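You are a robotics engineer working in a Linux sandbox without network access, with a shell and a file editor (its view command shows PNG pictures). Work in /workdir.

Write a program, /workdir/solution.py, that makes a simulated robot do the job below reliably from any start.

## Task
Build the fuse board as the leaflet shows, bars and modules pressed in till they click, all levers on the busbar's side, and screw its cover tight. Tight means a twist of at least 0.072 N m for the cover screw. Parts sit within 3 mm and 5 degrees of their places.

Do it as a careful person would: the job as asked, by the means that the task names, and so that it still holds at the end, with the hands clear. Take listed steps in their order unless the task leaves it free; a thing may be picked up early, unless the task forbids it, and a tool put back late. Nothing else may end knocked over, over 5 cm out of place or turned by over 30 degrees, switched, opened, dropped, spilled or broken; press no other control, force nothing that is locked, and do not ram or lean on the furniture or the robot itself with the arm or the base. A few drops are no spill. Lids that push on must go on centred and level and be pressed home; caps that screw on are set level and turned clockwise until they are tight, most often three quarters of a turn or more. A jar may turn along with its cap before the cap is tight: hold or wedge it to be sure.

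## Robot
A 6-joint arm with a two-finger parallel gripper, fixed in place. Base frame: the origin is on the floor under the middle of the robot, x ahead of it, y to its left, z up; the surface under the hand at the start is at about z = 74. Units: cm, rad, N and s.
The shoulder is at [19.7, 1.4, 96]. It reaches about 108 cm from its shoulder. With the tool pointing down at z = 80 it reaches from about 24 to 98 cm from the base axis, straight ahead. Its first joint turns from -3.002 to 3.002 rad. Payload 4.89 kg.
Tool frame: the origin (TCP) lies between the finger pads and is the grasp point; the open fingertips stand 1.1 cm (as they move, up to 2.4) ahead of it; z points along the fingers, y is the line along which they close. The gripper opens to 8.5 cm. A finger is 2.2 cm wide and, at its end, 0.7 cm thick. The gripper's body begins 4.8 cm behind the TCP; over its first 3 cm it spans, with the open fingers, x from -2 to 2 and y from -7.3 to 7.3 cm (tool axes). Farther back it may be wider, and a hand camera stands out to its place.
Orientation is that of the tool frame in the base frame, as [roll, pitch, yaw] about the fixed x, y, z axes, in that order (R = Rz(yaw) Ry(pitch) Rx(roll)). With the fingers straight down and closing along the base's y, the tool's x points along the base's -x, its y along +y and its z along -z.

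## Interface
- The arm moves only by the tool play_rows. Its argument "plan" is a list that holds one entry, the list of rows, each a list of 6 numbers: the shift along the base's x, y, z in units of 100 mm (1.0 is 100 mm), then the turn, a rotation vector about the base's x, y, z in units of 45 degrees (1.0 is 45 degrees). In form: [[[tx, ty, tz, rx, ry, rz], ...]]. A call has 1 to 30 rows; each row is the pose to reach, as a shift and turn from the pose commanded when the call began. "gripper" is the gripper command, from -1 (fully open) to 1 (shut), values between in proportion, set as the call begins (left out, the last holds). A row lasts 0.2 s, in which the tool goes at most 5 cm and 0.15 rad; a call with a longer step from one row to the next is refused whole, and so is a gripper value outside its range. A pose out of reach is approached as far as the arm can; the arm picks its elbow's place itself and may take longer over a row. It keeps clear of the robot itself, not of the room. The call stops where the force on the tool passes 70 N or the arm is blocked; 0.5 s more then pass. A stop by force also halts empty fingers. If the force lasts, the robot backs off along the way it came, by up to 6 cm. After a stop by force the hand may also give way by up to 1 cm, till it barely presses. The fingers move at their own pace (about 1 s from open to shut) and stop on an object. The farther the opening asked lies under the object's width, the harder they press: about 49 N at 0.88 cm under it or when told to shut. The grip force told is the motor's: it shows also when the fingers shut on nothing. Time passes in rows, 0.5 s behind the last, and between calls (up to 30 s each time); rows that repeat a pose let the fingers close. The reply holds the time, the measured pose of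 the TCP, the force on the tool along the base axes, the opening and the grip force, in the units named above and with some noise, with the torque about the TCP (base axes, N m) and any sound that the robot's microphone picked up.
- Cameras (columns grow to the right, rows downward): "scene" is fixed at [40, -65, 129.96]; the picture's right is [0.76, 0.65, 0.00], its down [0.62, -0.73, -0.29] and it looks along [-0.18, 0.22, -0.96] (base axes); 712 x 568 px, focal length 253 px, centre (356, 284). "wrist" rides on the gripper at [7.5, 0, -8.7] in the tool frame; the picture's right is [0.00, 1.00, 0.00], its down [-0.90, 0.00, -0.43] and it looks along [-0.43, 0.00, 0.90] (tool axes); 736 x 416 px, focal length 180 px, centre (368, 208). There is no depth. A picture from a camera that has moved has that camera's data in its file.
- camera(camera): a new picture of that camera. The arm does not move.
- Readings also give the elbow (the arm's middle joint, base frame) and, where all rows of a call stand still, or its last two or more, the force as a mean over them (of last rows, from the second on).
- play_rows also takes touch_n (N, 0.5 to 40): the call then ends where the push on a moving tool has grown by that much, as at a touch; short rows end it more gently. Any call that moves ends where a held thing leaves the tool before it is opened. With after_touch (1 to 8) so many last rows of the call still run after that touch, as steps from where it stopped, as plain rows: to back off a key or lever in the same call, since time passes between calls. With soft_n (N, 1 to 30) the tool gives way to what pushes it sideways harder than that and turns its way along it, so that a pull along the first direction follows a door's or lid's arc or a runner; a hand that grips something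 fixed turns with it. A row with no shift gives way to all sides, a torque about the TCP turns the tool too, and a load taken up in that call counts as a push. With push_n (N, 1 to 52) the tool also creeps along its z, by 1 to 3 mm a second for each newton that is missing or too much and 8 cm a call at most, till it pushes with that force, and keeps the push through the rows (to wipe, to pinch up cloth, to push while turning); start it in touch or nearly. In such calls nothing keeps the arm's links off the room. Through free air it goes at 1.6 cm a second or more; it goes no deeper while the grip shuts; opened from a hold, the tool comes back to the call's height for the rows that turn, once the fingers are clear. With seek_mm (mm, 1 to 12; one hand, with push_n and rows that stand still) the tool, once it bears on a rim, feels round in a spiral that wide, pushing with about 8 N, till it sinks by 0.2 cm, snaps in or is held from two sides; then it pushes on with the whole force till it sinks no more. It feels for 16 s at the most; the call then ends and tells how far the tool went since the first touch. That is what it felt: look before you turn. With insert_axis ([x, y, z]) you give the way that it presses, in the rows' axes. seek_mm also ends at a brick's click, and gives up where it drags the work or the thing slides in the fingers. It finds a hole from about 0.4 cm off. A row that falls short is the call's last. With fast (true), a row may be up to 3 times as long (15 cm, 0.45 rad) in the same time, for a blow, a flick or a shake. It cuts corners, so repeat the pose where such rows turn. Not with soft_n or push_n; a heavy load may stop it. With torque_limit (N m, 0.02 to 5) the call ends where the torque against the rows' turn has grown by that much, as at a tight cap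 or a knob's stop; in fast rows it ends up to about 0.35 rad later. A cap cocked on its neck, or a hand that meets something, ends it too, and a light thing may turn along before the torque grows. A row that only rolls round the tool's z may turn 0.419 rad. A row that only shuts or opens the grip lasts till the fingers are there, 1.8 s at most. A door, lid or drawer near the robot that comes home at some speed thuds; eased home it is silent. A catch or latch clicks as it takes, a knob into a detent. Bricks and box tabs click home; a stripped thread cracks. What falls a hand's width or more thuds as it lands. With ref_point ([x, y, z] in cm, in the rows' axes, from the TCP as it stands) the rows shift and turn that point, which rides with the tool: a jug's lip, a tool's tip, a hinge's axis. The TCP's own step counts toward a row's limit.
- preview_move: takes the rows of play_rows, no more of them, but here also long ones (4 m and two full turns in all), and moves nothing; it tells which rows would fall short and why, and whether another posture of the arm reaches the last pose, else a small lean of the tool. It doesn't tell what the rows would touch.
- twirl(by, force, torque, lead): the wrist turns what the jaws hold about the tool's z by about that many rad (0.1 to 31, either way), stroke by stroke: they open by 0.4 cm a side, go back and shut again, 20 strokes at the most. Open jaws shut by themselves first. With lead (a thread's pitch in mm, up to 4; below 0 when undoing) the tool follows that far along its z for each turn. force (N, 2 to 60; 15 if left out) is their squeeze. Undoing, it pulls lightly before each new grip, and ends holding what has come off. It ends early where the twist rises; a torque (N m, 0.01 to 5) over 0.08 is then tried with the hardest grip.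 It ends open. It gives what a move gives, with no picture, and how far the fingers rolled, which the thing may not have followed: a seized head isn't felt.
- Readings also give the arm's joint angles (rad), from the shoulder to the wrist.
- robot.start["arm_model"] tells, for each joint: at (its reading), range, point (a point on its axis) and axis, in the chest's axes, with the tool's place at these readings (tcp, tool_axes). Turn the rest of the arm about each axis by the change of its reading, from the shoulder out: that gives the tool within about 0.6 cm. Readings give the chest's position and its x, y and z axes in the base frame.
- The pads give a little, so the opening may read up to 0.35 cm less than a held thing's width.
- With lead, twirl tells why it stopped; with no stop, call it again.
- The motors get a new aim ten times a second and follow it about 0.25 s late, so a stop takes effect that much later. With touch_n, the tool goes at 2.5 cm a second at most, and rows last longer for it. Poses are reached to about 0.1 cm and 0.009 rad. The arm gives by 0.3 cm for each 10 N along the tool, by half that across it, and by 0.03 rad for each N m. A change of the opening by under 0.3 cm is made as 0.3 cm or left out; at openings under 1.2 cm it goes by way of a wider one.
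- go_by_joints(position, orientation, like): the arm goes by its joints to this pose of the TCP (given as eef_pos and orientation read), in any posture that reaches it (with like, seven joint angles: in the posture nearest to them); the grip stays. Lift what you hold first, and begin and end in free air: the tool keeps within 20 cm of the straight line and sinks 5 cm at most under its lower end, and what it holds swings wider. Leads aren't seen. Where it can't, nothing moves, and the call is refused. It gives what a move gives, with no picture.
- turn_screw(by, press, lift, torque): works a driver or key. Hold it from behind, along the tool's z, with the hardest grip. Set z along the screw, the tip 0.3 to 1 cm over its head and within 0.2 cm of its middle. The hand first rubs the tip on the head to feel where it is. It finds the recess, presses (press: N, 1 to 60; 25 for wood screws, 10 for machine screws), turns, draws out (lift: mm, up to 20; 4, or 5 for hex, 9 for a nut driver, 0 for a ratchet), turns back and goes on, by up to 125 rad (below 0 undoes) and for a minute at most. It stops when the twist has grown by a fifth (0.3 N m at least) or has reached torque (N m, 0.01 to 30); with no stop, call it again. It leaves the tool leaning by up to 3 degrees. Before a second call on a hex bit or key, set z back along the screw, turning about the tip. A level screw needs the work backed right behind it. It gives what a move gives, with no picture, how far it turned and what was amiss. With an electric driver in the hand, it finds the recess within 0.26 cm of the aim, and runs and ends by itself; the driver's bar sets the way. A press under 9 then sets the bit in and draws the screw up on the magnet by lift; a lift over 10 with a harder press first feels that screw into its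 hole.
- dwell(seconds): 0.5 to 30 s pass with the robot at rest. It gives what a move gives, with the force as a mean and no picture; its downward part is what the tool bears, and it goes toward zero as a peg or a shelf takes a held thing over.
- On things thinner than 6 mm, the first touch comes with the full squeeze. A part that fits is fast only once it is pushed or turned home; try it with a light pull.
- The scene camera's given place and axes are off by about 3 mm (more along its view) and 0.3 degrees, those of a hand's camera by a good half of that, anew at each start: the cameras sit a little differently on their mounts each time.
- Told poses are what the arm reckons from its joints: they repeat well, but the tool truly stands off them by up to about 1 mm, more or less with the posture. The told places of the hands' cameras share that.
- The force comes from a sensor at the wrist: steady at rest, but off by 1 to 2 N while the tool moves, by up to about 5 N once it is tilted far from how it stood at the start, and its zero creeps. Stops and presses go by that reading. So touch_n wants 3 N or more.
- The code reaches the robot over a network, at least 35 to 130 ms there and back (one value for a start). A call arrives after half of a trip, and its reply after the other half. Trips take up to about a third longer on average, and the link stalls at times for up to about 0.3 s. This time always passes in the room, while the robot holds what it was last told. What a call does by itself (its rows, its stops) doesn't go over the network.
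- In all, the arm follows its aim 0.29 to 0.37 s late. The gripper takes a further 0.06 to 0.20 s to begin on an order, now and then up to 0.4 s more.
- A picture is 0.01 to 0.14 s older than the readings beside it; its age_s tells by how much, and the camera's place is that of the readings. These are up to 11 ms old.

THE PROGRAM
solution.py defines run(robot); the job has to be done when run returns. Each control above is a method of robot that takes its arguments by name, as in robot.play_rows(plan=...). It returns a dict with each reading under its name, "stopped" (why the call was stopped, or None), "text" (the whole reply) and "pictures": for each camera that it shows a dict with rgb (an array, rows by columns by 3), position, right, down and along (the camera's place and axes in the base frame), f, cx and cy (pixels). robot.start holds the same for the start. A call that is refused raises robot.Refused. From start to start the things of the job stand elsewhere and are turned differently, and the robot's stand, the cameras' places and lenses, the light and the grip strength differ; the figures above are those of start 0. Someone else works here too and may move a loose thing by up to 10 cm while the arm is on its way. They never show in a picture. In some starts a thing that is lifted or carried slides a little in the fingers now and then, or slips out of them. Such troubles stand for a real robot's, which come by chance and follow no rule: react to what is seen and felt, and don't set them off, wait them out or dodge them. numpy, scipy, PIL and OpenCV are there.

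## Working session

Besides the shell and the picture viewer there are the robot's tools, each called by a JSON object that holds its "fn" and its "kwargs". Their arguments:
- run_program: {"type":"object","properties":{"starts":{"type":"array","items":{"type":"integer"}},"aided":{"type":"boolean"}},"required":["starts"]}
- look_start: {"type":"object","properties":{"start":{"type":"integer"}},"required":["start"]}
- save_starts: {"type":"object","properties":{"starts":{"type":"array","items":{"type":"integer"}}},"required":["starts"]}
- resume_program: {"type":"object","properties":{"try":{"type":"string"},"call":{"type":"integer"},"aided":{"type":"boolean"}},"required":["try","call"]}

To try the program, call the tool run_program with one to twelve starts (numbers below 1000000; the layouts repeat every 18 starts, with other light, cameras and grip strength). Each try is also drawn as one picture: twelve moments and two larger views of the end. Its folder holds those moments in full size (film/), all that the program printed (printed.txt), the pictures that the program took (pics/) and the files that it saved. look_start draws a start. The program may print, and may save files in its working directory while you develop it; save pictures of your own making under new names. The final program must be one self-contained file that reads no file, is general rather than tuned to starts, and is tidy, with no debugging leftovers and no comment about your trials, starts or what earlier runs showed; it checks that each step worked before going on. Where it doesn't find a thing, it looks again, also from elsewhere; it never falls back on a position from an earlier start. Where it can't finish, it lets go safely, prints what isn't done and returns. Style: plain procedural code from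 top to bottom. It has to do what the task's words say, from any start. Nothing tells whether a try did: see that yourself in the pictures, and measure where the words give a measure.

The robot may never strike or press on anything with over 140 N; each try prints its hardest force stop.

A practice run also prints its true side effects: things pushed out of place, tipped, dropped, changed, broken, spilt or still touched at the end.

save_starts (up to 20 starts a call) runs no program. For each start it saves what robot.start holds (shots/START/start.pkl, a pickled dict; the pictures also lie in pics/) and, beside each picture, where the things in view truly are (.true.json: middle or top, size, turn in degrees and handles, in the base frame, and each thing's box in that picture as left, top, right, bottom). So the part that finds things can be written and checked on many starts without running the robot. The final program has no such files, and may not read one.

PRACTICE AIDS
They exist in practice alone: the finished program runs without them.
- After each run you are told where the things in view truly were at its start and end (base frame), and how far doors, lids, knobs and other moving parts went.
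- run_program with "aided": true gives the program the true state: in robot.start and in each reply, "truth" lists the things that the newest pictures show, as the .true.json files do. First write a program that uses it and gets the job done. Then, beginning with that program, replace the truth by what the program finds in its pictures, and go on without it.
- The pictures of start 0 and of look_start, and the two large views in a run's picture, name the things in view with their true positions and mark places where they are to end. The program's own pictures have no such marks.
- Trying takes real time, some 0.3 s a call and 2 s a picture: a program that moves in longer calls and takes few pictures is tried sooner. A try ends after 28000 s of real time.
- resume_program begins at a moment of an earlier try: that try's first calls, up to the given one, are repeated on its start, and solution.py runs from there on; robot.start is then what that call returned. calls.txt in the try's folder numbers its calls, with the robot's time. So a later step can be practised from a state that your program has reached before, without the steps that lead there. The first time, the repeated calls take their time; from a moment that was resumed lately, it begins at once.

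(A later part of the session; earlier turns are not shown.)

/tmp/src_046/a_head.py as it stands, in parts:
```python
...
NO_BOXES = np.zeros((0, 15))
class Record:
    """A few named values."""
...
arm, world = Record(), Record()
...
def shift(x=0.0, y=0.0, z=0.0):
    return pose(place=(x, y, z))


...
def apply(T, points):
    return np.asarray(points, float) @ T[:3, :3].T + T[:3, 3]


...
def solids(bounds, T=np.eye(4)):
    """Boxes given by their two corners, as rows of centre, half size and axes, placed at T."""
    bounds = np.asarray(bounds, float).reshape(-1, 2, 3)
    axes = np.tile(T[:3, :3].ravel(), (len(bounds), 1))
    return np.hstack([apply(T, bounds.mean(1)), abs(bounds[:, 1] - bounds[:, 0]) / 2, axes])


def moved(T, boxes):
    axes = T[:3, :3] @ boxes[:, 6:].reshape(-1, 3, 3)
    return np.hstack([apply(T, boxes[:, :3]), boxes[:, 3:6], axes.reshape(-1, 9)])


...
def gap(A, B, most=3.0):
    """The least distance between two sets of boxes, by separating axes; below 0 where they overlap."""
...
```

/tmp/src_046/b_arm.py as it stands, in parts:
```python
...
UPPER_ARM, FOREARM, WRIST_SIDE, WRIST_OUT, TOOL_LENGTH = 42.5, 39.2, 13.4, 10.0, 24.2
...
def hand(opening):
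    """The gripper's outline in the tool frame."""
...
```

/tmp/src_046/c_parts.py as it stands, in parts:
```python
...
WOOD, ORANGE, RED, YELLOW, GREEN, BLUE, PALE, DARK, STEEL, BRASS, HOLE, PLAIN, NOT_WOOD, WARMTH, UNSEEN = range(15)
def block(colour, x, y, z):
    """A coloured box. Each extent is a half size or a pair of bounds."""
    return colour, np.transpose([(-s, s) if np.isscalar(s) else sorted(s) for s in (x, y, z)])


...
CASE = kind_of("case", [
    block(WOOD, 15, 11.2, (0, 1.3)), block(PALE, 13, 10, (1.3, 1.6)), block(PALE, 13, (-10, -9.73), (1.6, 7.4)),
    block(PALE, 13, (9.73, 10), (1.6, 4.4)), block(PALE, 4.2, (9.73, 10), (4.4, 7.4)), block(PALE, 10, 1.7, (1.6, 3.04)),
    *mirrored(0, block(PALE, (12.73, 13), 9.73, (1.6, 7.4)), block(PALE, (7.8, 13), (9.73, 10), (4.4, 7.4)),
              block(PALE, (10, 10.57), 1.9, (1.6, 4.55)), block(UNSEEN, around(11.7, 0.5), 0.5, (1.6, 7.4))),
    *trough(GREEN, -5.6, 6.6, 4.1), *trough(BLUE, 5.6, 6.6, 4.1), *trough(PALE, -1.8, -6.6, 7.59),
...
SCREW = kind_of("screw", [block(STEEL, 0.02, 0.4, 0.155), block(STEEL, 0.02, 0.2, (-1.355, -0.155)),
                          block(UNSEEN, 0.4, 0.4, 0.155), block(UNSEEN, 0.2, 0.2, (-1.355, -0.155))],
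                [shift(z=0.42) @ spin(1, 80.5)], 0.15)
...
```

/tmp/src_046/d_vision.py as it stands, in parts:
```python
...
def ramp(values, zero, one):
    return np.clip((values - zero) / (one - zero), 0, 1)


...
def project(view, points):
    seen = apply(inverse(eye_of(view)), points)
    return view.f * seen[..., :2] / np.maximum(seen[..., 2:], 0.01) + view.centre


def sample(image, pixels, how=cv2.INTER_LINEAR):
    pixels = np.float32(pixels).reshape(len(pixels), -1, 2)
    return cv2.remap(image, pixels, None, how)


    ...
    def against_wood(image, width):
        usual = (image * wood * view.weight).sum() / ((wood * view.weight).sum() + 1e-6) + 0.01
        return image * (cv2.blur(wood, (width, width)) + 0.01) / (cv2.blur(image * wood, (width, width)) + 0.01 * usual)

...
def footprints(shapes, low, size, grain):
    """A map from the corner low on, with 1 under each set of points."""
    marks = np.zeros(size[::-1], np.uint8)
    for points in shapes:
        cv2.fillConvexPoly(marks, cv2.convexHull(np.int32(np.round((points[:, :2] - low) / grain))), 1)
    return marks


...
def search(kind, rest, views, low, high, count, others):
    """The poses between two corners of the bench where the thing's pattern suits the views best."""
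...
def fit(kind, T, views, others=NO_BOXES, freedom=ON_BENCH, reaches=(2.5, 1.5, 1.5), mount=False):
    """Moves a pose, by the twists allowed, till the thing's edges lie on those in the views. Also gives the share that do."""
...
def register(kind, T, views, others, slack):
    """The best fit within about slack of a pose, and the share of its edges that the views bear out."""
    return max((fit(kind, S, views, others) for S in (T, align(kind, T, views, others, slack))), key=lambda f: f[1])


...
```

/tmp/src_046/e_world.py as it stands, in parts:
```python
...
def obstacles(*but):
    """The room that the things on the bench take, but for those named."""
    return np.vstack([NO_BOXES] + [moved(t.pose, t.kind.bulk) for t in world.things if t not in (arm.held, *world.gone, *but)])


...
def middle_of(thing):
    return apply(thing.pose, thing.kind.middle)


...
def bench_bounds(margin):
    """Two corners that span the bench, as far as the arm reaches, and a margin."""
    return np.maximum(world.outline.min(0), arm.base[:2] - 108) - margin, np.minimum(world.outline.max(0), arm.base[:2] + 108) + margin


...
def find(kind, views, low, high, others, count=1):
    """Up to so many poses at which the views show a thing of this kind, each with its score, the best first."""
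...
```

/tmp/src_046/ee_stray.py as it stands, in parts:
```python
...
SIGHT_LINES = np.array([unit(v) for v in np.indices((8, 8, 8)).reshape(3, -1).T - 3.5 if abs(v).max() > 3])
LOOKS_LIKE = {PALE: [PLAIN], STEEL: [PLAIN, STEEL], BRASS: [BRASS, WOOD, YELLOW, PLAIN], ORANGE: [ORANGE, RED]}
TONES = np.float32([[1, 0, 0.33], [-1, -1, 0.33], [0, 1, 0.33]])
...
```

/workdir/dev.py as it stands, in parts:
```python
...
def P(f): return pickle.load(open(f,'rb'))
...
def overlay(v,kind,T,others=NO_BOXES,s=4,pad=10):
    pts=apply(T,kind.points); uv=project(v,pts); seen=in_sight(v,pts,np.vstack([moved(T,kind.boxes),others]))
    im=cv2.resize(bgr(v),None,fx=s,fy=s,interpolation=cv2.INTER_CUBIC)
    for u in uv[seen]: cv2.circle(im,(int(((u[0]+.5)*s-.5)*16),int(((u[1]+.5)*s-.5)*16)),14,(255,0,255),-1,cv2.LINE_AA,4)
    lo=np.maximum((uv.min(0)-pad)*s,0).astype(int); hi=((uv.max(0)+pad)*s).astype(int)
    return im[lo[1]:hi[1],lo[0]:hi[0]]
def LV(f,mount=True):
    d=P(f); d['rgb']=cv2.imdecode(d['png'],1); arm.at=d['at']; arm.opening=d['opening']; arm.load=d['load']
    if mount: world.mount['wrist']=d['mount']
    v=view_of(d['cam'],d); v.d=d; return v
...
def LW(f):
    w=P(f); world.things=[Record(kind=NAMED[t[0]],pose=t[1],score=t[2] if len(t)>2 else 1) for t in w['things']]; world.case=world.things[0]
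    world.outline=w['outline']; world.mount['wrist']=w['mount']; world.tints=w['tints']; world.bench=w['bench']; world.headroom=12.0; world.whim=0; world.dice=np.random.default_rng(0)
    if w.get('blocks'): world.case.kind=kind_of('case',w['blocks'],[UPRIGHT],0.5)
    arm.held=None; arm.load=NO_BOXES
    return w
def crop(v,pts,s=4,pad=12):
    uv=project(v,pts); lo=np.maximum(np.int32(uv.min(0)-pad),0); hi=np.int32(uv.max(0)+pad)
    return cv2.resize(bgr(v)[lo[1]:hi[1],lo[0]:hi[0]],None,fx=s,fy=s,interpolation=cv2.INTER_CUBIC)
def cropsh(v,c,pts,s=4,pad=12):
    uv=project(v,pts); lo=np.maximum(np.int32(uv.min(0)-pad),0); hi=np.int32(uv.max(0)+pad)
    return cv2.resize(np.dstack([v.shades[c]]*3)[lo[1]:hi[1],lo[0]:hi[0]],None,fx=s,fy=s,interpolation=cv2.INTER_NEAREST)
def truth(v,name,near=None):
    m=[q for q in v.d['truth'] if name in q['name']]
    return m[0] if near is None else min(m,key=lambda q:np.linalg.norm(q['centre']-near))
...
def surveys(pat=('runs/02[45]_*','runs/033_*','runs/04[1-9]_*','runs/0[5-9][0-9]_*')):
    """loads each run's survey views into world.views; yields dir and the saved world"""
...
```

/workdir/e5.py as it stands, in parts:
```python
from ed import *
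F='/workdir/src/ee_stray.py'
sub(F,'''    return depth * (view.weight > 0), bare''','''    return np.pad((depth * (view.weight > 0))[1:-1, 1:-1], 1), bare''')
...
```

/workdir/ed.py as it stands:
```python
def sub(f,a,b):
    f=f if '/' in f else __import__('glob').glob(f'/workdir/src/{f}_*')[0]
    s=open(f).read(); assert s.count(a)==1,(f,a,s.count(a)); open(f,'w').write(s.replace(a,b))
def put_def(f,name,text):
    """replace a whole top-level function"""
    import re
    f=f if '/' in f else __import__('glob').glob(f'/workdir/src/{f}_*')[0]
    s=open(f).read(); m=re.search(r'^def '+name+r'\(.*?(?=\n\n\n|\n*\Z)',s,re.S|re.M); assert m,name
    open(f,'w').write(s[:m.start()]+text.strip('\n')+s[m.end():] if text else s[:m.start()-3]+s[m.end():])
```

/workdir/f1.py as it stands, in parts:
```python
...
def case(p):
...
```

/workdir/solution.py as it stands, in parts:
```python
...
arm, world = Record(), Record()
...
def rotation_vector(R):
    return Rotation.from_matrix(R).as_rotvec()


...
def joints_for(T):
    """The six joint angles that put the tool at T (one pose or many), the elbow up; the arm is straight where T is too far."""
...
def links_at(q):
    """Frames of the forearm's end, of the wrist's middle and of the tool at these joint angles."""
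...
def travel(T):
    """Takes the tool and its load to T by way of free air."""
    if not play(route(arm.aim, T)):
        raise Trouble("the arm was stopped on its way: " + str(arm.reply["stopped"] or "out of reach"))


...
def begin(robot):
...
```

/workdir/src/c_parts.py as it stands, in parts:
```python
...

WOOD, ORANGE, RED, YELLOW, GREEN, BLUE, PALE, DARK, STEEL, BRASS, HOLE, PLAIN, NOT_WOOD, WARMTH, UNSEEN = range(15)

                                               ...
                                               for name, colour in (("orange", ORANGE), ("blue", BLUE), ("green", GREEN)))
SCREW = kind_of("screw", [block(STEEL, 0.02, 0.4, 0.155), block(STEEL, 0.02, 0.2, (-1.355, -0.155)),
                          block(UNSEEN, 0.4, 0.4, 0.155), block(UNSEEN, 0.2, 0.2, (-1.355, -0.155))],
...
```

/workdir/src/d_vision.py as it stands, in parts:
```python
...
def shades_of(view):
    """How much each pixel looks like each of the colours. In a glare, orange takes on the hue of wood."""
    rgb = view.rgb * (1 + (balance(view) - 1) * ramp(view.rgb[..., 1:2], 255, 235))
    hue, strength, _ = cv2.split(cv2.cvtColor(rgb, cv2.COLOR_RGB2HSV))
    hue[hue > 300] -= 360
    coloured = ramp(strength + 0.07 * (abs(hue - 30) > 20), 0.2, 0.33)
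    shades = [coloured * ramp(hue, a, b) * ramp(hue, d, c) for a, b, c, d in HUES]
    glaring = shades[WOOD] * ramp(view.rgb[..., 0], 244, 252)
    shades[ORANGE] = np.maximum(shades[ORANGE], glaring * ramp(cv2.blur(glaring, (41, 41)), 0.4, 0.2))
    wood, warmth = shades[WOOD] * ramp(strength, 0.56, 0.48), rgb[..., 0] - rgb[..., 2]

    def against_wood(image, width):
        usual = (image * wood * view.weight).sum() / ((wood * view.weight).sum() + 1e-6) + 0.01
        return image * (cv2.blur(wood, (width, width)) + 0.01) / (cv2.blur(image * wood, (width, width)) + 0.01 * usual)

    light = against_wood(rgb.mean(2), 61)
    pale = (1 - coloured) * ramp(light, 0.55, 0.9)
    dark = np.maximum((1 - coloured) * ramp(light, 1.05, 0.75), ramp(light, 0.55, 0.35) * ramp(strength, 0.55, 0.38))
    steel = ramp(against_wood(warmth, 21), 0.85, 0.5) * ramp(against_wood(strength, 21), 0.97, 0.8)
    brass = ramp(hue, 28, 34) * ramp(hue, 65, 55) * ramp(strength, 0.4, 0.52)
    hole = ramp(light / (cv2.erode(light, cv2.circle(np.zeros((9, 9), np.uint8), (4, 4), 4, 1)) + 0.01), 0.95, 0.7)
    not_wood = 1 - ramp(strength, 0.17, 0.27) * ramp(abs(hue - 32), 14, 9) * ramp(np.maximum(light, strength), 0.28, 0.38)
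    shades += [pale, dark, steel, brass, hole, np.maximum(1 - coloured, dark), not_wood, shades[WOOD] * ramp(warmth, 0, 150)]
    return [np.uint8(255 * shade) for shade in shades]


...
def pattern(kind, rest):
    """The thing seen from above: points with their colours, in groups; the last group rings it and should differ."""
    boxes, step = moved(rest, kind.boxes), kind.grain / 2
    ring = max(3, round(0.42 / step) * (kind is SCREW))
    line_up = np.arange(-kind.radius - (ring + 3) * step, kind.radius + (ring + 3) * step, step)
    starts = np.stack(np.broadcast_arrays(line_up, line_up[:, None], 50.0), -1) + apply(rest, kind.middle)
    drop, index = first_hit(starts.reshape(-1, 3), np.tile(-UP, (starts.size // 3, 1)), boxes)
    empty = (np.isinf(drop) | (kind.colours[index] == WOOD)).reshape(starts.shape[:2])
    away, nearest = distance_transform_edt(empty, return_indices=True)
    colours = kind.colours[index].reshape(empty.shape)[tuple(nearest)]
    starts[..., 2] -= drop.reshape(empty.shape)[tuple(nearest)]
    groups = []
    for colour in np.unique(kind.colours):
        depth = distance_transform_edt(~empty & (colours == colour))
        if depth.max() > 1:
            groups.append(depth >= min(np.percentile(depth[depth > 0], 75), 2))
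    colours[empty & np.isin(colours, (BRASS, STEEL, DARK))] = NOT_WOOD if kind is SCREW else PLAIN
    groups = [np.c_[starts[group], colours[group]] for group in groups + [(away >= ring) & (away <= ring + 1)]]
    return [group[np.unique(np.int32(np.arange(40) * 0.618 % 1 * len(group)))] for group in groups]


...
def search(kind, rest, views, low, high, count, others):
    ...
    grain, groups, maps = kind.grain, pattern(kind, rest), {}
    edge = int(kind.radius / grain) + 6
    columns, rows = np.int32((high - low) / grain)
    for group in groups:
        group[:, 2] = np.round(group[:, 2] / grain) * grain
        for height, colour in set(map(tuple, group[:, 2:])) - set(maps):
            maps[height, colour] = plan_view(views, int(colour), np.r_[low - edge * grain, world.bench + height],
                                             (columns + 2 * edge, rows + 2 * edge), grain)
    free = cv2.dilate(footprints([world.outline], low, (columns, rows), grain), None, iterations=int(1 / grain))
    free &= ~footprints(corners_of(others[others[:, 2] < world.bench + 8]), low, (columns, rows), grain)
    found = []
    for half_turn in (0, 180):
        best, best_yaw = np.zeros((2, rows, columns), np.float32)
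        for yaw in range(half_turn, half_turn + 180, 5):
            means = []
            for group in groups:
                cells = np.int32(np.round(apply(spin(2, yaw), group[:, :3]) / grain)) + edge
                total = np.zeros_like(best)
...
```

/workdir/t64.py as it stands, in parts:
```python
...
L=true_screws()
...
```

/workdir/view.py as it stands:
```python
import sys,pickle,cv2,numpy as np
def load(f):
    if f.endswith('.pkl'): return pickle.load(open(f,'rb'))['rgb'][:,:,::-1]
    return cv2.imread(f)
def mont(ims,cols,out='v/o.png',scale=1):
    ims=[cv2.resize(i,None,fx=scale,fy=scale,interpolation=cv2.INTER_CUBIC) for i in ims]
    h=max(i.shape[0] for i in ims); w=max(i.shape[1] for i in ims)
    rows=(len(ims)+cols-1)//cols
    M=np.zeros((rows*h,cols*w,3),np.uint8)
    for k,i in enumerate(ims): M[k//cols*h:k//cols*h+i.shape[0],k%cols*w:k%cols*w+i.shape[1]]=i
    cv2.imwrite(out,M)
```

```bash
cd /workdir && python - <<'E'
from ed import *
sub('c',"WOOD, ORANGE, RED, YELLOW, GREEN, BLUE, PALE, DARK, STEEL, BRASS, HOLE, PLAIN, NOT_WOOD, WARMTH, UNSEEN = range(15)",
 "WOOD, ORANGE, RED, YELLOW, GREEN, BLUE, PALE, DARK, STEEL, DULL, BRASS, HOLE, PLAIN, NOT_WOOD, WARMTH, UNSEEN = range(16)")
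sub('c',"block(STEEL, 0.02, 0.2, (-1.355, -0.155))","block(DULL, 0.02, 0.2, (-1.355, -0.155))")
sub('d',"    brass = ramp(hue","    dull = steel * ramp(against_wood(rgb.mean(2), 21), 1.1, 0.95)\n    brass = ramp(hue")
sub('d',"[pale, dark, steel, brass,","[pale, dark, steel, dull, brass,")
sub('d',"np.isin(colours, (BRASS, STEEL, DARK))","np.isin(colours, (BRASS, STEEL, DULL, DARK))")
sub('/workdir/src/ee_stray.py',"STEEL: [PLAIN, STEEL],","STEEL: [PLAIN, STEEL], DULL: [PLAIN, STEEL],")
E
OMP_NUM_THREADS=1 python t64.py '04[1-6]_*' | tail -1 | cut -c1-3000; ls runs/046_start129*/ | head -3; ls runs/046_start129*/state* | head -2
```

```text
72/0 [(0, 0.53), (1, 0.45)] | 90/0 [(1, 0.48), (0, 0.56)] | 108/0 [(0, 0.41), (1, 0.32)] | 73/1 [(1, 0.28), None, (0, 0.32)] | 91/1 [(1, 0.33), None, (0, 0.36)] | 109/1 [(0, 0.31), None, (1, 0.3)] | 127/1 [(0, 0.4), None, (1, 0.3)] | 74/2 [(0, 0.39), (1, 0.36)] | 92/2 [(1, 0.11), (0, 0.17)] | 110/2 [(1, 0.35), (0, 0.44)] | 75/3 [(1, 0.29), (0, 0.43)] | 93/3 [None, None] | 111/3 [(10, 0.06), (0, 0.31)] | 76/4 [(0, 0.52), (1, 0.4)] | 94/4 [(1, 0.3), (0, 0.35)] | 112/4 [(1, 0.47), (0, 0.48)] | 77/5 [(0, 0.28), (3, 0.12)] | 95/5 [(1, 0.28), (0, 0.3)] | 113/5 [(0, 0.48), (1, 0.34)] | 131/5 [(0, 0.46), (1, 0.42)] | 78/6 [(1, 0.32), (0, 0.39)] | 96/6 [(1, 0.33), (0, 0.4)] | 114/6 [(1, 0.54), (0, 0.56)] | 79/7 [(0, 0.22), None] | 97/7 [(0, 0.44), (1, 0.41)] | 115/7 [(1, 0.25), (2, 0.24)] | 133/7 [(0, 0.28), (3, 0.15)] | 80/8 [(1, 0.5), (0, 0.55)] | 98/8 [(0, 0.4), (1, 0.35)] | 116/8 [(1, 0.5), (0, 0.61)] | 81/9 [(1, 0.32), (0, 0.41)] | 99/9 [(1, 0.29), (0, 0.43)] | 117/9 [(1, 0.39), (0, 0.48)] | 82/10 [(0, 0.31), (1, 0.26)] | 100/10 [(1, 0.4), (0, 0.45)] | 118/10 [(1, 0.14), (0, 0.2)] | 83/11 [(0, 0.46), (1, 0.41)] | 101/11 [(0, 0.51), (1, 0.4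)] | 119/11 [(1, 0.27), (0, 0.32)] | 102/12 [(0, 0.35), None, (1, 0.34)] | 120/12 [(0, 0.42), None, (1, 0.33)] | 103/13 [None, (1, 0.31)] | 121/13 [(1, 0.47), (0, 0.48)] | 104/14 [(1, 0.38), (0, 0.44)] | 122/14 [(1, 0.29), (0, 0.31)] | 105/15 [(1, 0.39), (0, 0.42)] | 123/15 [(0, 0.47), (1, 0.35)] | 124/16 [(0, 0.41), (1, 0.38)] | 125/17 [(0, 0.5), (1, 0.45)]
any_1.pkl
any_10.pkl
any_11.pkl
runs/046_start129/state_0105.pkl
runs/046_start129/state_0194.pkl
```

```bash
cd /workdir && cat > t82.py <<'E'
from dev import *
ims=[]
TR={3:[(95.9,-.6),(93.4,-5)],13:[(79.5,10.4)]}
import t64
for a in sys.argv[1:]:
  for dr,w in surveys((f'runs/04*_start{a}',)):
    n=int(a)%18; world.things=[t for t in world.things if t.kind is not SCREW]
    r=find(SCREW,world.views,*bench_bounds(3),obstacles(),8)
    print(a,[(round(float(s),2),middle_of(Record(kind=SCREW,pose=T))[:2].round(0).tolist(),round(cv2.pointPolygonTest(world.outline,tuple(T[:2,3]),True),1)) for s,T in r])
    for p in t64.L[n][:2] if n not in TR else TR[n]:
        p=np.r_[p,74.3]; box=p+np.array([[-3,-3,0],[3,3,0],[3,-3,0],[-3,3,0]])
        print('  true',p.round(0),round(cv2.pointPolygonTest(world.outline,tuple(p[:2]),True),1),[round(float(sample(v.weight,project(v,p[None]))[0,0]),2) for v in sorted(world.views,key=lambda v:-sample(v.weight,project(v,p[None]))[0,0])[:3]])
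        for v in sorted(world.views,key=lambda v:-sample(v.weight,project(v,p[None]))[0,0])[:2]:
            ims+=[cv2.resize(i,(110,110)) for i in (crop(v,box,3,2),cropsh(v,STEEL,box,3,2),cropsh(v,DULL,box,3,2),cropsh(v,NOT_WOOD,box,3,2))]
mont(ims,8)
E
OMP_NUM_THREADS=1 python t82.py 93 111 79 103; ls runs/046_start129*/view_* | head -3; cat runs/046_start129*/printed.txt | head -3
```

```text
93 [(0.12, [17.0, -75.0], 4.9), (0.07, [38.0, -104.0], 0.4), (0.05, [39.0, -105.0], 0.6)]
  true [96. -1. 74.] -37.8 [0.78, 0.25, 0.04]
  true [93. -5. 74.] -33.1 [0.84, 0.38, 0.06]
111 [(0.31, [94.0, -4.0], 10.6), (0.14, [14.0, -81.0], -0.7), (0.13, [11.0, -78.0], -1.0), (0.1, [11.0, -71.0], -0.9), (0.09, [18.0, -85.0], -0.5), (0.07, [18.0, -65.0], -0.4), (0.06, [9.0, -76.0], -1.1), (0.06, [95.0, -1.0], 5.9)]
  true [96. -1. 74.] 5.9 [0.79, 0.25, 0.04]
  true [93. -5. 74.] 10.7 [0.85, 0.38, 0.06]
79 [(0.19, [76.0, 13.0], 7.1), (0.15, [22.0, -83.0], -1.1), (0.15, [25.0, -29.0], -0.3), (0.1, [15.0, -76.0], -1.4), (0.1, [31.0, -92.0], -1.3), (0.08, [12.0, -41.0], -1.1), (0.08, [19.0, -35.0], -0.9), (0.08, [-1.0, -59.0], -0.5)]
  true [76. 13. 74.] 6.7 [0.66, 0.46, 0.4]
  true [72. 16. 74.] 1.3 [0.62, 0.58, 0.3]
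103 [(0.43, [89.0, 22.0], 14.9), (0.31, [81.0, 23.0], 9.3), (0.23, [93.0, 24.0], 16.8), (0.21, [71.0, 14.0], 8.2), (0.13, [68.0, -79.0], -1.8), (0.1, [101.0, 45.0], 0.0), (0.08, [62.0, -79.0], 3.6), (0.07, [98.0, 48.0], 0.6)]
  true [80. 10. 74.] 16.6 [0.11, 0.02, 0.01]
runs/046_start129/view_001.pkl
runs/046_start129/view_002.pkl
runs/046_start129/view_003.pkl
Trouble: the cable entry did not go into its place.
Trouble: the screw slipped out of the fingers.
Trouble: the fingers missed the screw.
```

View /workdir/v/o.png

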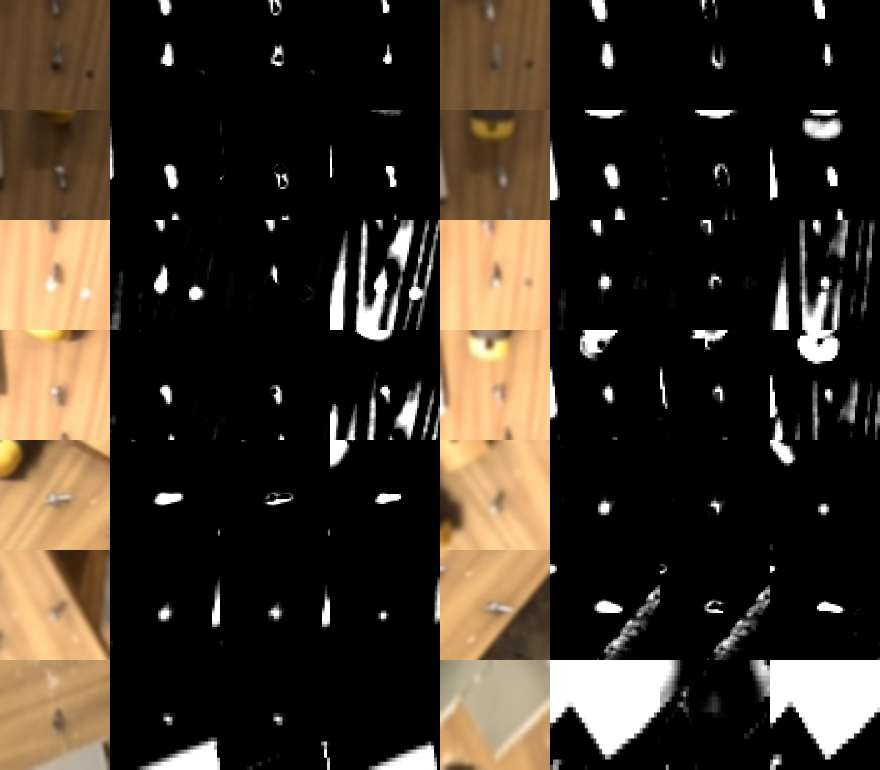

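```bash
cd /workdir && python - <<'E'
from ed import *
sub('d',"    dull = steel * ramp(against_wood(rgb.mean(2), 21), 1.1, 0.95)\n","    dull = steel * ramp(cv2.erode(against_wood(rgb.mean(2), 21), None), 1.08, 0.95)\n")
sub('d',"    not_wood = 1 - ramp(strength, 0.17, 0.27) * ramp(abs(hue - 32), 14, 9) * ramp(np.maximum(light, strength), 0.28, 0.38)\n",
"""    off_hue = np.maximum(32 - hue, hue - 32 - 20 * glare * ramp(strength, 0.56, 0.48))
    not_wood = 1 - ramp(strength, 0.17, 0.27) * ramp(off_hue, 14, 9) * ramp(np.maximum(light, strength), 0.28, 0.38)
""")
sub('d',"""    glaring = shades[WOOD] * ramp(view.rgb[..., 0], 244, 252)
    shades[ORANGE] = np.maximum(shades[ORANGE], glaring * ramp(cv2.blur(glaring, (41, 41)), 0.4, 0.2))
""","""    glare = ramp(view.rgb[..., 0], 244, 252)
    shades[ORANGE] = np.maximum(shades[ORANGE], glare * shades[WOOD] * ramp(cv2.blur(glare * shades[WOOD], (41, 41)), 0.4, 0.2))
""")
sub('d',"""    free = cv2.dilate(footprints([world.outline], low, (columns, rows), grain), None, iterations=int(1 / grain))
""","""    free = cv2.dilate(footprints([world.outline], low, (columns, rows), grain), None, iterations=int((kind is not SCREW) / grain))
""")
E
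cat > t83.sh <<'E'
OMP_NUM_THREADS=1 python t64.py '04[1-6]_*' | tail -1 | python -c "
import sys,re
r=[x.strip() for x in sys.stdin.read().split('|')]
print(' | '.join(x for x in r if (lambda l: sorted(q[0] for q in l if q)[:2]!=[0,1] or min(q[1] for q in l if q and q[0]<2)<0.2)(eval(x.split(' ',1)[1]))))"
E
python -c "
import cv2,numpy as np
a=np.zeros((5,5),np.uint8);a[2,2]=1;print(cv2.dilate(a,None,iterations=0).sum())"; bash t83.sh
```

```text
1
93/3 [None, None] | 79/7 [(0, 0.28), (3, 0.14)] | 117/9 [(2, 0.37), (0, 0.49)] | 118/10 [(0, 0.31), (1, 0.19)] | 103/13 [None, (1, 0.31)]
```

```bash
cd /workdir && cp runs/046_start129/state_0105.pkl runs/046_start129/state_0099.pkl && OMP_NUM_THREADS=1 python t82.py 129 79 117 118 | cut -c1-260
```

```text
129 [(0.3, [94.0, -4.0], 10.8), (0.16, [17.0, -76.0], 5.0), (0.13, [28.0, -61.0], 4.3), (0.12, [96.0, -1.0], 5.7), (0.11, [83.0, -16.0], 12.5), (0.09, [101.0, -24.0], 19.0), (0.07, [61.0, -65.0], 31.3), (0.06, [80.0, -20.0], 12.7)]
  true [96. -1. 74.] 5.9 [0.79, 0.25, 0.05]
  true [93. -5. 74.] 10.7 [0.85, 0.38, 0.06]
79 [(0.28, [76.0, 13.0], 7.1), (0.25, [76.0, 13.0], 6.9), (0.15, [74.0, -78.0], 0.2), (0.14, [73.0, 16.0], 1.5), (0.13, [71.0, -81.0], 0.5), (0.11, [83.0, 19.0], 5.4), (0.1, [6.0, -58.0], 4.4), (0.09, [8.0, -60.0], 4.4)]
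  true [76. 13. 74.] 6.7 [0.66, 0.46, 0.4]
  true [72. 16. 74.] 1.3 [0.62, 0.58, 0.3]
117 [(0.49, [58.0, -18.0], 5.8), (0.4, [58.0, -18.0], 5.4), (0.37, [75.0, 6.0], 0.4), (0.17, [51.0, -110.0], 4.8), (0.16, [49.0, -108.0], 5.2), (0.13, [98.0, -27.0], 21.9), (0.12, [89.0, 6.0], 5.4), (0.1, [116.0, -12.0], -0.7)]
  true [75.  6. 74.] 0.7 [0.53, 0.52, 0.16]
  true [ 58. -18.  74.] 5.7 [0.85, 0.54, 0.22]
118 [(0.31, [87.0, -6.0], 10.9), (0.19, [66.0, -27.0], 12.1), (0.18, [71.0, -22.0], 11.7), (0.15, [10.0, -76.0], 5.3), (0.14, [12.0, -78.0], 4.7), (0.07, [100.0, -3.0], -0.6)]
  true [87. -6. 74.] 11.2 [0.89, 0.48, 0.1]
  true [ 65. -27.  74.] 11.9 [0.76, 0.41, 0.26]
```

```bash
cd /workdir && cat build.sh && cat > exp/reach.py <<'E'


import pickle
def run(robot):
    begin(robot)
    q0 = np.array([-0.6, 0.3, 1.5, 1.8, 1.57, 0.0])
    travel(links_at(q0)[2])
    print(arm.reply["joint angles"], joints_for(arm.at).round(2))
    dice, out = np.random.default_rng(1), []
    for n in range(500):
        q = q0.copy()
        q[2] = dice.uniform(0.8, 2.4); q[1] = dice.uniform(0.0, 0.7)
        while True:
            q[3:] = q[1] + q[2] + dice.uniform(-1.25, 1.25), dice.uniform(0.3, 2.85), dice.uniform(-2.95, 2.95)
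            if links_at(q)[2][2, 2] < -0.3 and links_at(q)[2][2, 2] > -0.85: break
        if n == 0: q = np.array([-0.6, 0.82, 1.61, 3.02, 2.61, -2.05])
        qs = [q0 + (q - q0) * k / 12 for k in range(1, 13)]
        rows = [np.r_[(T[:3, 3] - arm.aim[:3, 3]) / 10, rotation_vector(T[:3, :3] @ arm.aim[:3, :3].T) / (np.pi / 4)].tolist() for T in (links_at(x)[2] for x in qs)]
        try: text = robot.preview_move(plan=[rows])["text"]
        except robot.Refused as e: text = "refused " + str(e)
        out.append((qs, text))
        if n < 3: print(q.round(2), text[:600])
    pickle.dump(out, open("reach.pkl", "wb"))
E
./build.sh exp/reach.py; tail -3 solution.py
```

```text
#!/bin/bash
# usage: build.sh [extra files]
cd /workdir; cat src/*.py "$@" > solution.py
        out.append((qs, text))
        if n < 3: print(q.round(2), text[:600])
    pickle.dump(out, open("reach.pkl", "wb"))
```

{"fn": "run_program", "kwargs": {"starts": [122]}}

```text
start 122: the program ran to its end; ended at 62 s after 501 calls; force stops 0; side effects: none; picture: runs/047_start122/film.png
truly, at the start (base frame, cm): fuse board case middle [65.4, -34.2, 77.7], turned 135.0 degrees; cable entry middle [35.1, -32.8, 75.7], turned 60.0 degrees; cable entry middle [61.3, -7.1, 75.7], turned -155.0 degrees; fuse board cover middle [87.6, -13.4, 75.3], turned -127.0 degrees; earth bar middle [50.0, -54.0, 74.6], turned -44.0 degrees; neutral bar middle [20.4, -68.5, 74.6], turned -151.0 degrees; busbar middle [41.8, -41.9, 74.6], turned 154.0 degrees; main switch middle [49.9, -69.5, 75.8], turned -52.0 degrees; earth leakage switch middle [28.0, -75.4, 75.8], turned -92.0 degrees; orange lever breaker middle [22.1, -48.8, 77.9], turned -114.0 degrees; orange lever breaker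 middle [56.8, -49.6, 77.9], turned -144.0 degrees; blue lever breaker middle [42.5, -53.3, 77.9], turned -147.0 degrees; blue lever breaker middle [43.4, -77.4, 77.9], turned -170.0 degrees; green lever breaker middle [39.1, -65.2, 77.9], turned -134.0 degrees; green lever breaker middle [32.3, -47.2, 77.9], turned -116.0 degrees; blanking module middle [55.1, -12.4, 77.5], turned -154.0 degrees
truly, at the end (base frame, cm): fuse board case middle [65.4, -34.2, 77.7], turned 135.0 degrees; cable entry middle [35.1, -32.8, 75.7], turned 60.0 degrees; cable entry middle [61.3, -7.1, 75.7], turned -155.0 degrees; fuse board cover middle [87.6, -13.4, 75.3], turned -127.0 degrees; earth bar middle [50.0, -54.0, 74.6], turned -44.0 degrees; neutral bar middle [20.4, -68.5, 74.6], turned -151.0 degrees; busbar middle [41.8, -41.9, 74.6], turned 154.0 degrees; main switch middle [49.9, -69.5, 75.8], turned -52.0 degrees; earth leakage switch middle [28.0, -75.4, 75.8], turned -92.0 degrees; orange lever breaker middle [22.1, -48.8, 77.9], turned -114.0 degrees; orange lever breaker middle [56.8, -49.6, 77.9], turned -144.0 degrees; blue lever breaker middle [42.5, -53.3, 77.9], turned -147.0 degrees; blue lever breaker middle [43.4, -77.4, 77.9], turned -170.0 degrees; green lever breaker middle [39.1, -65.2, 77.9], turned -134.0 degrees; green lever breaker middle [32.3, -47.2, 77.9], turned -116.0 degrees; blanking module middle [55.1, -12.4, 77.5], turned -154.0 degrees
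[-0.6, 0.3, 0.0, 1.499, 1.796, 1.571, -0.005] [-0.6   0.3   1.5   1.8   1.57 -0.  ]
[-0.6   0.82  1.61  3.02  2.61 -2.05] would fall short: row 12 (row 12: the arm would meet the robot's body; short by 0.9 cm and 0.105 rad; no clear posture reaches the last pose from here; it does with the tool turned by [-0.07, -0.087, 0.227] rad about the base axes)
[-0.6   0.02  1.68  2.33  1.67 -1.  ] every row is in reach
[-0.6   0.21  2.06  2.16  0.64 -0.57] every row is in reach
```

```bash
cd /workdir && cat > t84.py <<'E'
from dev import *
import re,collections
O=P(glob.glob('runs/047_*/reach.pkl')[0]); X=[]
print(collections.Counter(re.sub(r'[-\d.]+','N',t)[:90] for _,t in O).most_common(8))
for qs,t in O:
    m=re.search(r'\(row (\d+): ([^;]*)',t); n=int(m[1]) if m else 13
    for k,q in enumerate(qs[:n]): X.append((*q,k==n-1))
    
X=np.array(X); bad=X[:,6]>0; np.set_printoptions(precision=2,suppress=True,linewidth=200)
print(len(X),bad.sum())
def g(q):
    f,w,T=links_at(q); return gap(moved(T,hand(8.5)),solids([(-4,-5.5,-FOREARM),(4,7,4)],f),20)
G=np.array([g(q) for q in X[:,:6]])
print(np.c_[X[bad][:,1:6],G[bad]][np.argsort(X[bad][:,4])])
print('good gaps',np.sort(G[~bad])[:30])
E
python t84.py
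```

```text
[('every row is in reach', 477), ("would fall short: row N (row N: the arm would meet the robot's body; short by N cm and N r", 11), ("would fall short: row N, N (row N: the arm would meet the robot's body; short by N cm and ", 5), ('would fall short: row N (row N: joint N at its end (N is at the shoulder); short by N cm a', 4), ("would fall short: row N, N, N (row N: the arm would meet the robot's body; short by N cm a", 3)]
5989 23
[[ 0.46  1.67  1.17  0.62  2.81  2.65]
 [ 0.26  1.76  2.96  0.71 -2.84  2.91]
 [ 0.17  0.84  0.14  0.76  2.87  2.43]
 [ 0.1   1.01  0.24  2.35 -1.73  0.8 ]
 [ 0.56  0.93  2.21  2.57  0.89  1.42]
 [ 0.28  2.03  2.2   2.57 -2.32  1.4 ]
 [ 0.6   1.67  2.36  2.57  1.01  1.44]
 [ 0.27  1.34  2.1   2.58 -1.9   1.16]
 [ 0.36  1.6   2.56  2.58 -2.41  0.9 ]
 [ 0.31  2.    1.58  2.61 -2.85  1.45]
 [ 0.82  1.61  3.02  2.61 -2.05 -0.49]
 [ 0.17  2.05  2.05  2.61  1.    0.8 ]
 [ 0.    1.    1.75  2.62 -2.52  1.  ]
 [ 0.56  1.73  2.22  2.62  0.99  1.05]
 [ 0.5   1.77  2.6   2.67  1.64  0.55]
 [ 0.56  1.2   1.51  2.68  0.68  0.17]
 [ 0.38  1.73  2.12  2.69 -1.74  0.5 ]
 [ 0.27  1.32  1.43  2.7  -1.9  -0.93]
 [ 0.51  2.33  2.64  2.71 -1.49  0.56]
 [ 0.41  1.08  0.78  2.71 -2.44 -0.02]
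 [ 0.27  0.89  0.91  2.71  0.88 -0.43]
 [ 0.44  2.08  3.18  2.74 -1.53  0.3 ]
 [ 0.45  0.82  0.59  2.74 -1.8   0.1 ]]
good gaps [-3.74 -3.2  -3.16 -2.9  -2.81 -2.79 -2.66 -2.63 -2.54 -2.45 -2.3  -2.27 -2.19 -1.99 -1.95 -1.9  -1.88 -1.87 -1.85 -1.75 -1.7  -1.65 -1.55 -1.31 -1.13 -1.13 -1.11 -0.91 -0.81 -0.8 ]
```

```bash
cd /workdir && cat >> t84.py <<'E'
for qs,t in O:
    if 'its end' in t: print(qs[-1],t[:200])
print(np.sort(abs(X[~bad,5]))[-30:])
s=P('shots/0/start.pkl'); print([j['range'] for j in s['arm_model']['joints']] if 'joints' in s['arm_model'] else s['arm_model'].keys())
m=(X[:,4]>2.2)&(X[:,4]<2.55)&~bad; print(m.sum(), np.sort(X[m,3])[:20]); print(X[m&(X[:,3]<0.7)][:,1:6])
E
python t84.py | tail -32
```

```text
 [ 0.17  2.05  2.05  2.61  1.    0.8 ]
 [ 0.    1.    1.75  2.62 -2.52  1.  ]
 [ 0.56  1.73  2.22  2.62  0.99  1.05]
 [ 0.5   1.77  2.6   2.67  1.64  0.55]
 [ 0.56  1.2   1.51  2.68  0.68  0.17]
 [ 0.38  1.73  2.12  2.69 -1.74  0.5 ]
 [ 0.27  1.32  1.43  2.7  -1.9  -0.93]
 [ 0.51  2.33  2.64  2.71 -1.49  0.56]
 [ 0.41  1.08  0.78  2.71 -2.44 -0.02]
 [ 0.27  0.89  0.91  2.71  0.88 -0.43]
 [ 0.44  2.08  3.18  2.74 -1.53  0.3 ]
 [ 0.45  0.82  0.59  2.74 -1.8   0.1 ]]
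good gaps [-3.74 -3.2  -3.16 -2.9  -2.81 -2.79 -2.66 -2.63 -2.54 -2.45 -2.3  -2.27 -2.19 -1.99 -1.95 -1.9  -1.88 -1.87 -1.85 -1.75 -1.7  -1.65 -1.55 -1.31 -1.13 -1.13 -1.11 -0.91 -0.81 -0.8 ]
[-0.6   0.31  2.    1.58  2.61 -2.85] would fall short: row 12 (row 12: joint 6 at its end (1 is at the shoulder); short by 0.1 cm and 0.227 rad; another posture of the arm reaches the last pose)
[-0.6   0.46  1.67  1.17  0.62  2.81] would fall short: row 12 (row 12: joint 6 at its end (1 is at the shoulder); short by 0.1 cm and 0.297 rad; another posture of the arm reaches the last pose)
[-0.6   0.26  1.76  2.96  0.71 -2.84] would fall short: row 12 (row 12: joint 6 at its end (1 is at the shoulder); short by 0.2 cm and 0.244 rad; another posture of the arm reaches the last pose)
[-0.6   0.17  0.84  0.14  0.76  2.87] would fall short: row 12 (row 12: joint 3 at its end (1 is at the shoulder); short by 3.4 cm and 4.538 rad; another posture of the arm reaches the last pose)
[2.73 2.73 2.75 2.75 2.76 2.77 2.78 2.79 2.79 2.79 2.79 2.79 2.8  2.81 2.82 2.82 2.83 2.83 2.85 2.85 2.86 2.87 2.87 2.88 2.9  2.91 2.92 2.93 2.94 2.95]
dict_keys(['at', 'range', 'point', 'axis', 'slides', 'tcp', 'tool_axes'])
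396 [0.19 0.39 0.42 0.43 0.53 0.53 0.54 0.57 0.64 0.65 0.66 0.67 0.71 0.75 0.76 0.77 0.78 0.78 0.79 0.8 ]
[[ 0.02  1.47  0.66  2.21 -2.45]
 [ 0.05  0.91  0.54  2.26 -0.98]
 [ 0.03  0.86  0.43  2.32 -1.07]
 [ 0.33  0.97  0.65  2.33  1.89]
 [ 0.33  0.92  0.53  2.4   2.08]
 [ 0.34  0.87  0.42  2.48  2.27]
 [ 0.3   0.96  0.19  2.21  0.87]
 [ 0.14  1.1   0.53  2.21 -1.42]
 [ 0.12  1.06  0.39  2.28 -1.57]
 [ 0.03  1.55  0.64  2.22 -1.03]
 [ 0.1   1.48  0.67  2.27  1.83]
 [ 0.08  1.47  0.57  2.34  2.  ]]
```

```bash
cd /workdir && grep -n "album\|refit case\|confirm case" runs/046_start129*/log.txt | sed 's/  */ /g' | cut -c1-150 | awk 'NR>34' | head -30
```

```text
465:1450 album 4 True [0.63, 0.63] view 206 moved [ 0.03 -0.02] 0.1 err [-0.02 -0.02 -0. ] tyaw -135.0 tilt 0
469:1452 refit case True 0.7 view 207 moved [-0.02 -0. ] 0.0 err [-0.03 -0.03 -0. ] tyaw -135.0 tilt 0
474:1471 album 4 True [0.68, 0.68] view 211 moved [0.01 0. ] 0.0 err [-0.03 -0.02 -0. ] tyaw -135.0 tilt 0
483:1496 album 4 True [0.67, 0.67] view 222 moved [-0. -0.01] 0.0 err [-0.03 -0.03 -0. ] tyaw -135.0 tilt 0
515:1631 album 4 True [0.16, 0.61] view 283 moved [-0.03 0.55] 0.6 err [ 1.24 1.32 -0. ] tyaw -134.0 tilt 0
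516:1639 album 4 True [0.54, 0.54] view 287 moved [0.02 0.01] 0.0 err [ 1.26 1.33 -0. ] tyaw -134.0 tilt 0
525:1652 refit case True 0.63 view 288 moved [ 0. -0.01] 0.1 err [ 1.26 1.32 -0. ] tyaw -134.0 tilt 0
530:1671 album 4 True [0.59, 0.58] view 292 moved [ 0.1 -0.04] 0.2 err [ 1.37 1.28 -0. ] tyaw -134.0 tilt 0
539:1684 refit case True 0.64 view 293 moved [-0.02 -0.02] 0.0 err [ 1.35 1.26 -0. ] tyaw -134.0 tilt 0
543:1704 album 4 True [0.6, 0.6] view 297 moved [0.04 0. ] 0.0 err [ 1.39 1.26 -0. ] tyaw -134.0 tilt 0
552:1717 refit case True 0.65 view 298 moved [-0.02 0.01] 0.0 err [ 1.37 1.27 -0. ] tyaw -134.0 tilt 0
556:1737 album 4 True [0.62, 0.62] view 302 moved [0.01 0. ] 0.0 err [ 1.38 1.27 -0. ] tyaw -134.0 tilt 0
563:1753 album 4 True [0.6, 0.6] view 306 moved [0.01 0. ] 0.0 err [ 1.39 1.27 -0. ] tyaw -134.0 tilt 0
572:1765 refit case True 0.61 view 307 moved [-0.03 0.01] 0.0 err [ 1.35 1.29 -0. ] tyaw -134.0 tilt 0
576:1785 album 4 True [0.62, 0.62] view 311 moved [ 0.03 -0.02] 0.0 err [ 1.38 1.27 -0. ] tyaw -134.0 tilt 0
583:1801 album 4 True [0.59, 0.59] view 315 moved [-0.01 -0. ] 0.0 err [ 1.37 1.27 -0. ] tyaw -134.0 tilt 0
590:1816 album 4 True [0.6, 0.6] view 319 moved [0. 0.02] 0.0 err [ 1.37 1.29 -0. ] tyaw -134.0 tilt 0
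597:1831 album 4 True [0.58, 0.58] view 323 moved [ 0.01 -0. ] 0.0 err [ 1.38 1.29 -0. ] tyaw -134.0 tilt 0
604:1847 album 4 True [0.59, 0.59] view 327 moved [-0. -0.01] 0.0 err [ 1.38 1.28 -0. ] tyaw -134.0 tilt 0
613:1859 refit case True 0.65 view 328 moved [-0.03 -0.03] 0.1 err [ 1.34 1.24 -0. ] tyaw -134.0 tilt 0
617:1878 album 4 True [0.59, 0.59] view 332 moved [0.03 0.03] 0.0 err [ 1.37 1.28 -0. ] tyaw -134.0 tilt 0
624:1894 album 4 True [0.59, 0.59] view 336 moved [ 0. -0.01] 0.0 err [ 1.37 1.27 -0. ] tyaw -134.0 tilt 0
633:1907 refit case True 0.61 view 337 moved [-0.02 0. ] 0.0 err [ 1.35 1.27 -0. ] tyaw -134.0 tilt 0
637:1926 album 4 True [0.59, 0.59] view 341 moved [0.02 0. ] 0.0 err [ 1.37 1.27 -0. ] tyaw -134.0 tilt 0
644:1942 album 4 True [0.61, 0.61] view 345 moved [-0. -0.] 0.0 err [ 1.36 1.27 -0. ] tyaw -134.0 tilt 0
651:1958 album 4 True [0.61, 0.61] view 349 moved [0.01 0. ] 0.0 err [ 1.37 1.27 -0. ] tyaw -134.0 tilt 0
```

```bash
cd /workdir && cat > t85.py <<'E'
from dev import *
dr=glob.glob('runs/046_start129*')[0]
LW(sorted(glob.glob(dr+'/state_1*'))[-1]); ims=[]
for ns in ((280,281,282,283),(293,)):
    vs=[LV(f'{dr}/view_{n}.pkl') for n in ns]; T=vs[0].d['things'][0][1]; K=world.case.kind
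    S,sh=register(K,T,vs,NO_BOXES,1.0); print(sh,(S-T)[:2,3])
    for x in (-1.8,1.8):
        t0=time.time(); U,s2=fit(K,S@shift(x),vs); print('  ',x,round(s2,2),(apply(U,CASE.middle)-truth(vs[0],'case')['centre']).round(2),round(time.time()-t0,2))
    ims.append(overlay(vs[0],K,S,s=2))
mont(ims,2)
E
python t85.py
```

```text
0.6059199863567178 [-0.02873409  0.55131559]
   -1.8 0.56 [ 2.49  2.61 -0.  ] 0.2
   1.8 0.74 [-0.03 -0.   -0.  ] 0.18
0.6402156859297927 [-0.0198002  -0.02089547]
   -1.8 0.6 [ 2.59  2.55 -0.  ] 0.05
   1.8 0.81 [ 0.12 -0.01 -0.  ] 0.05
```

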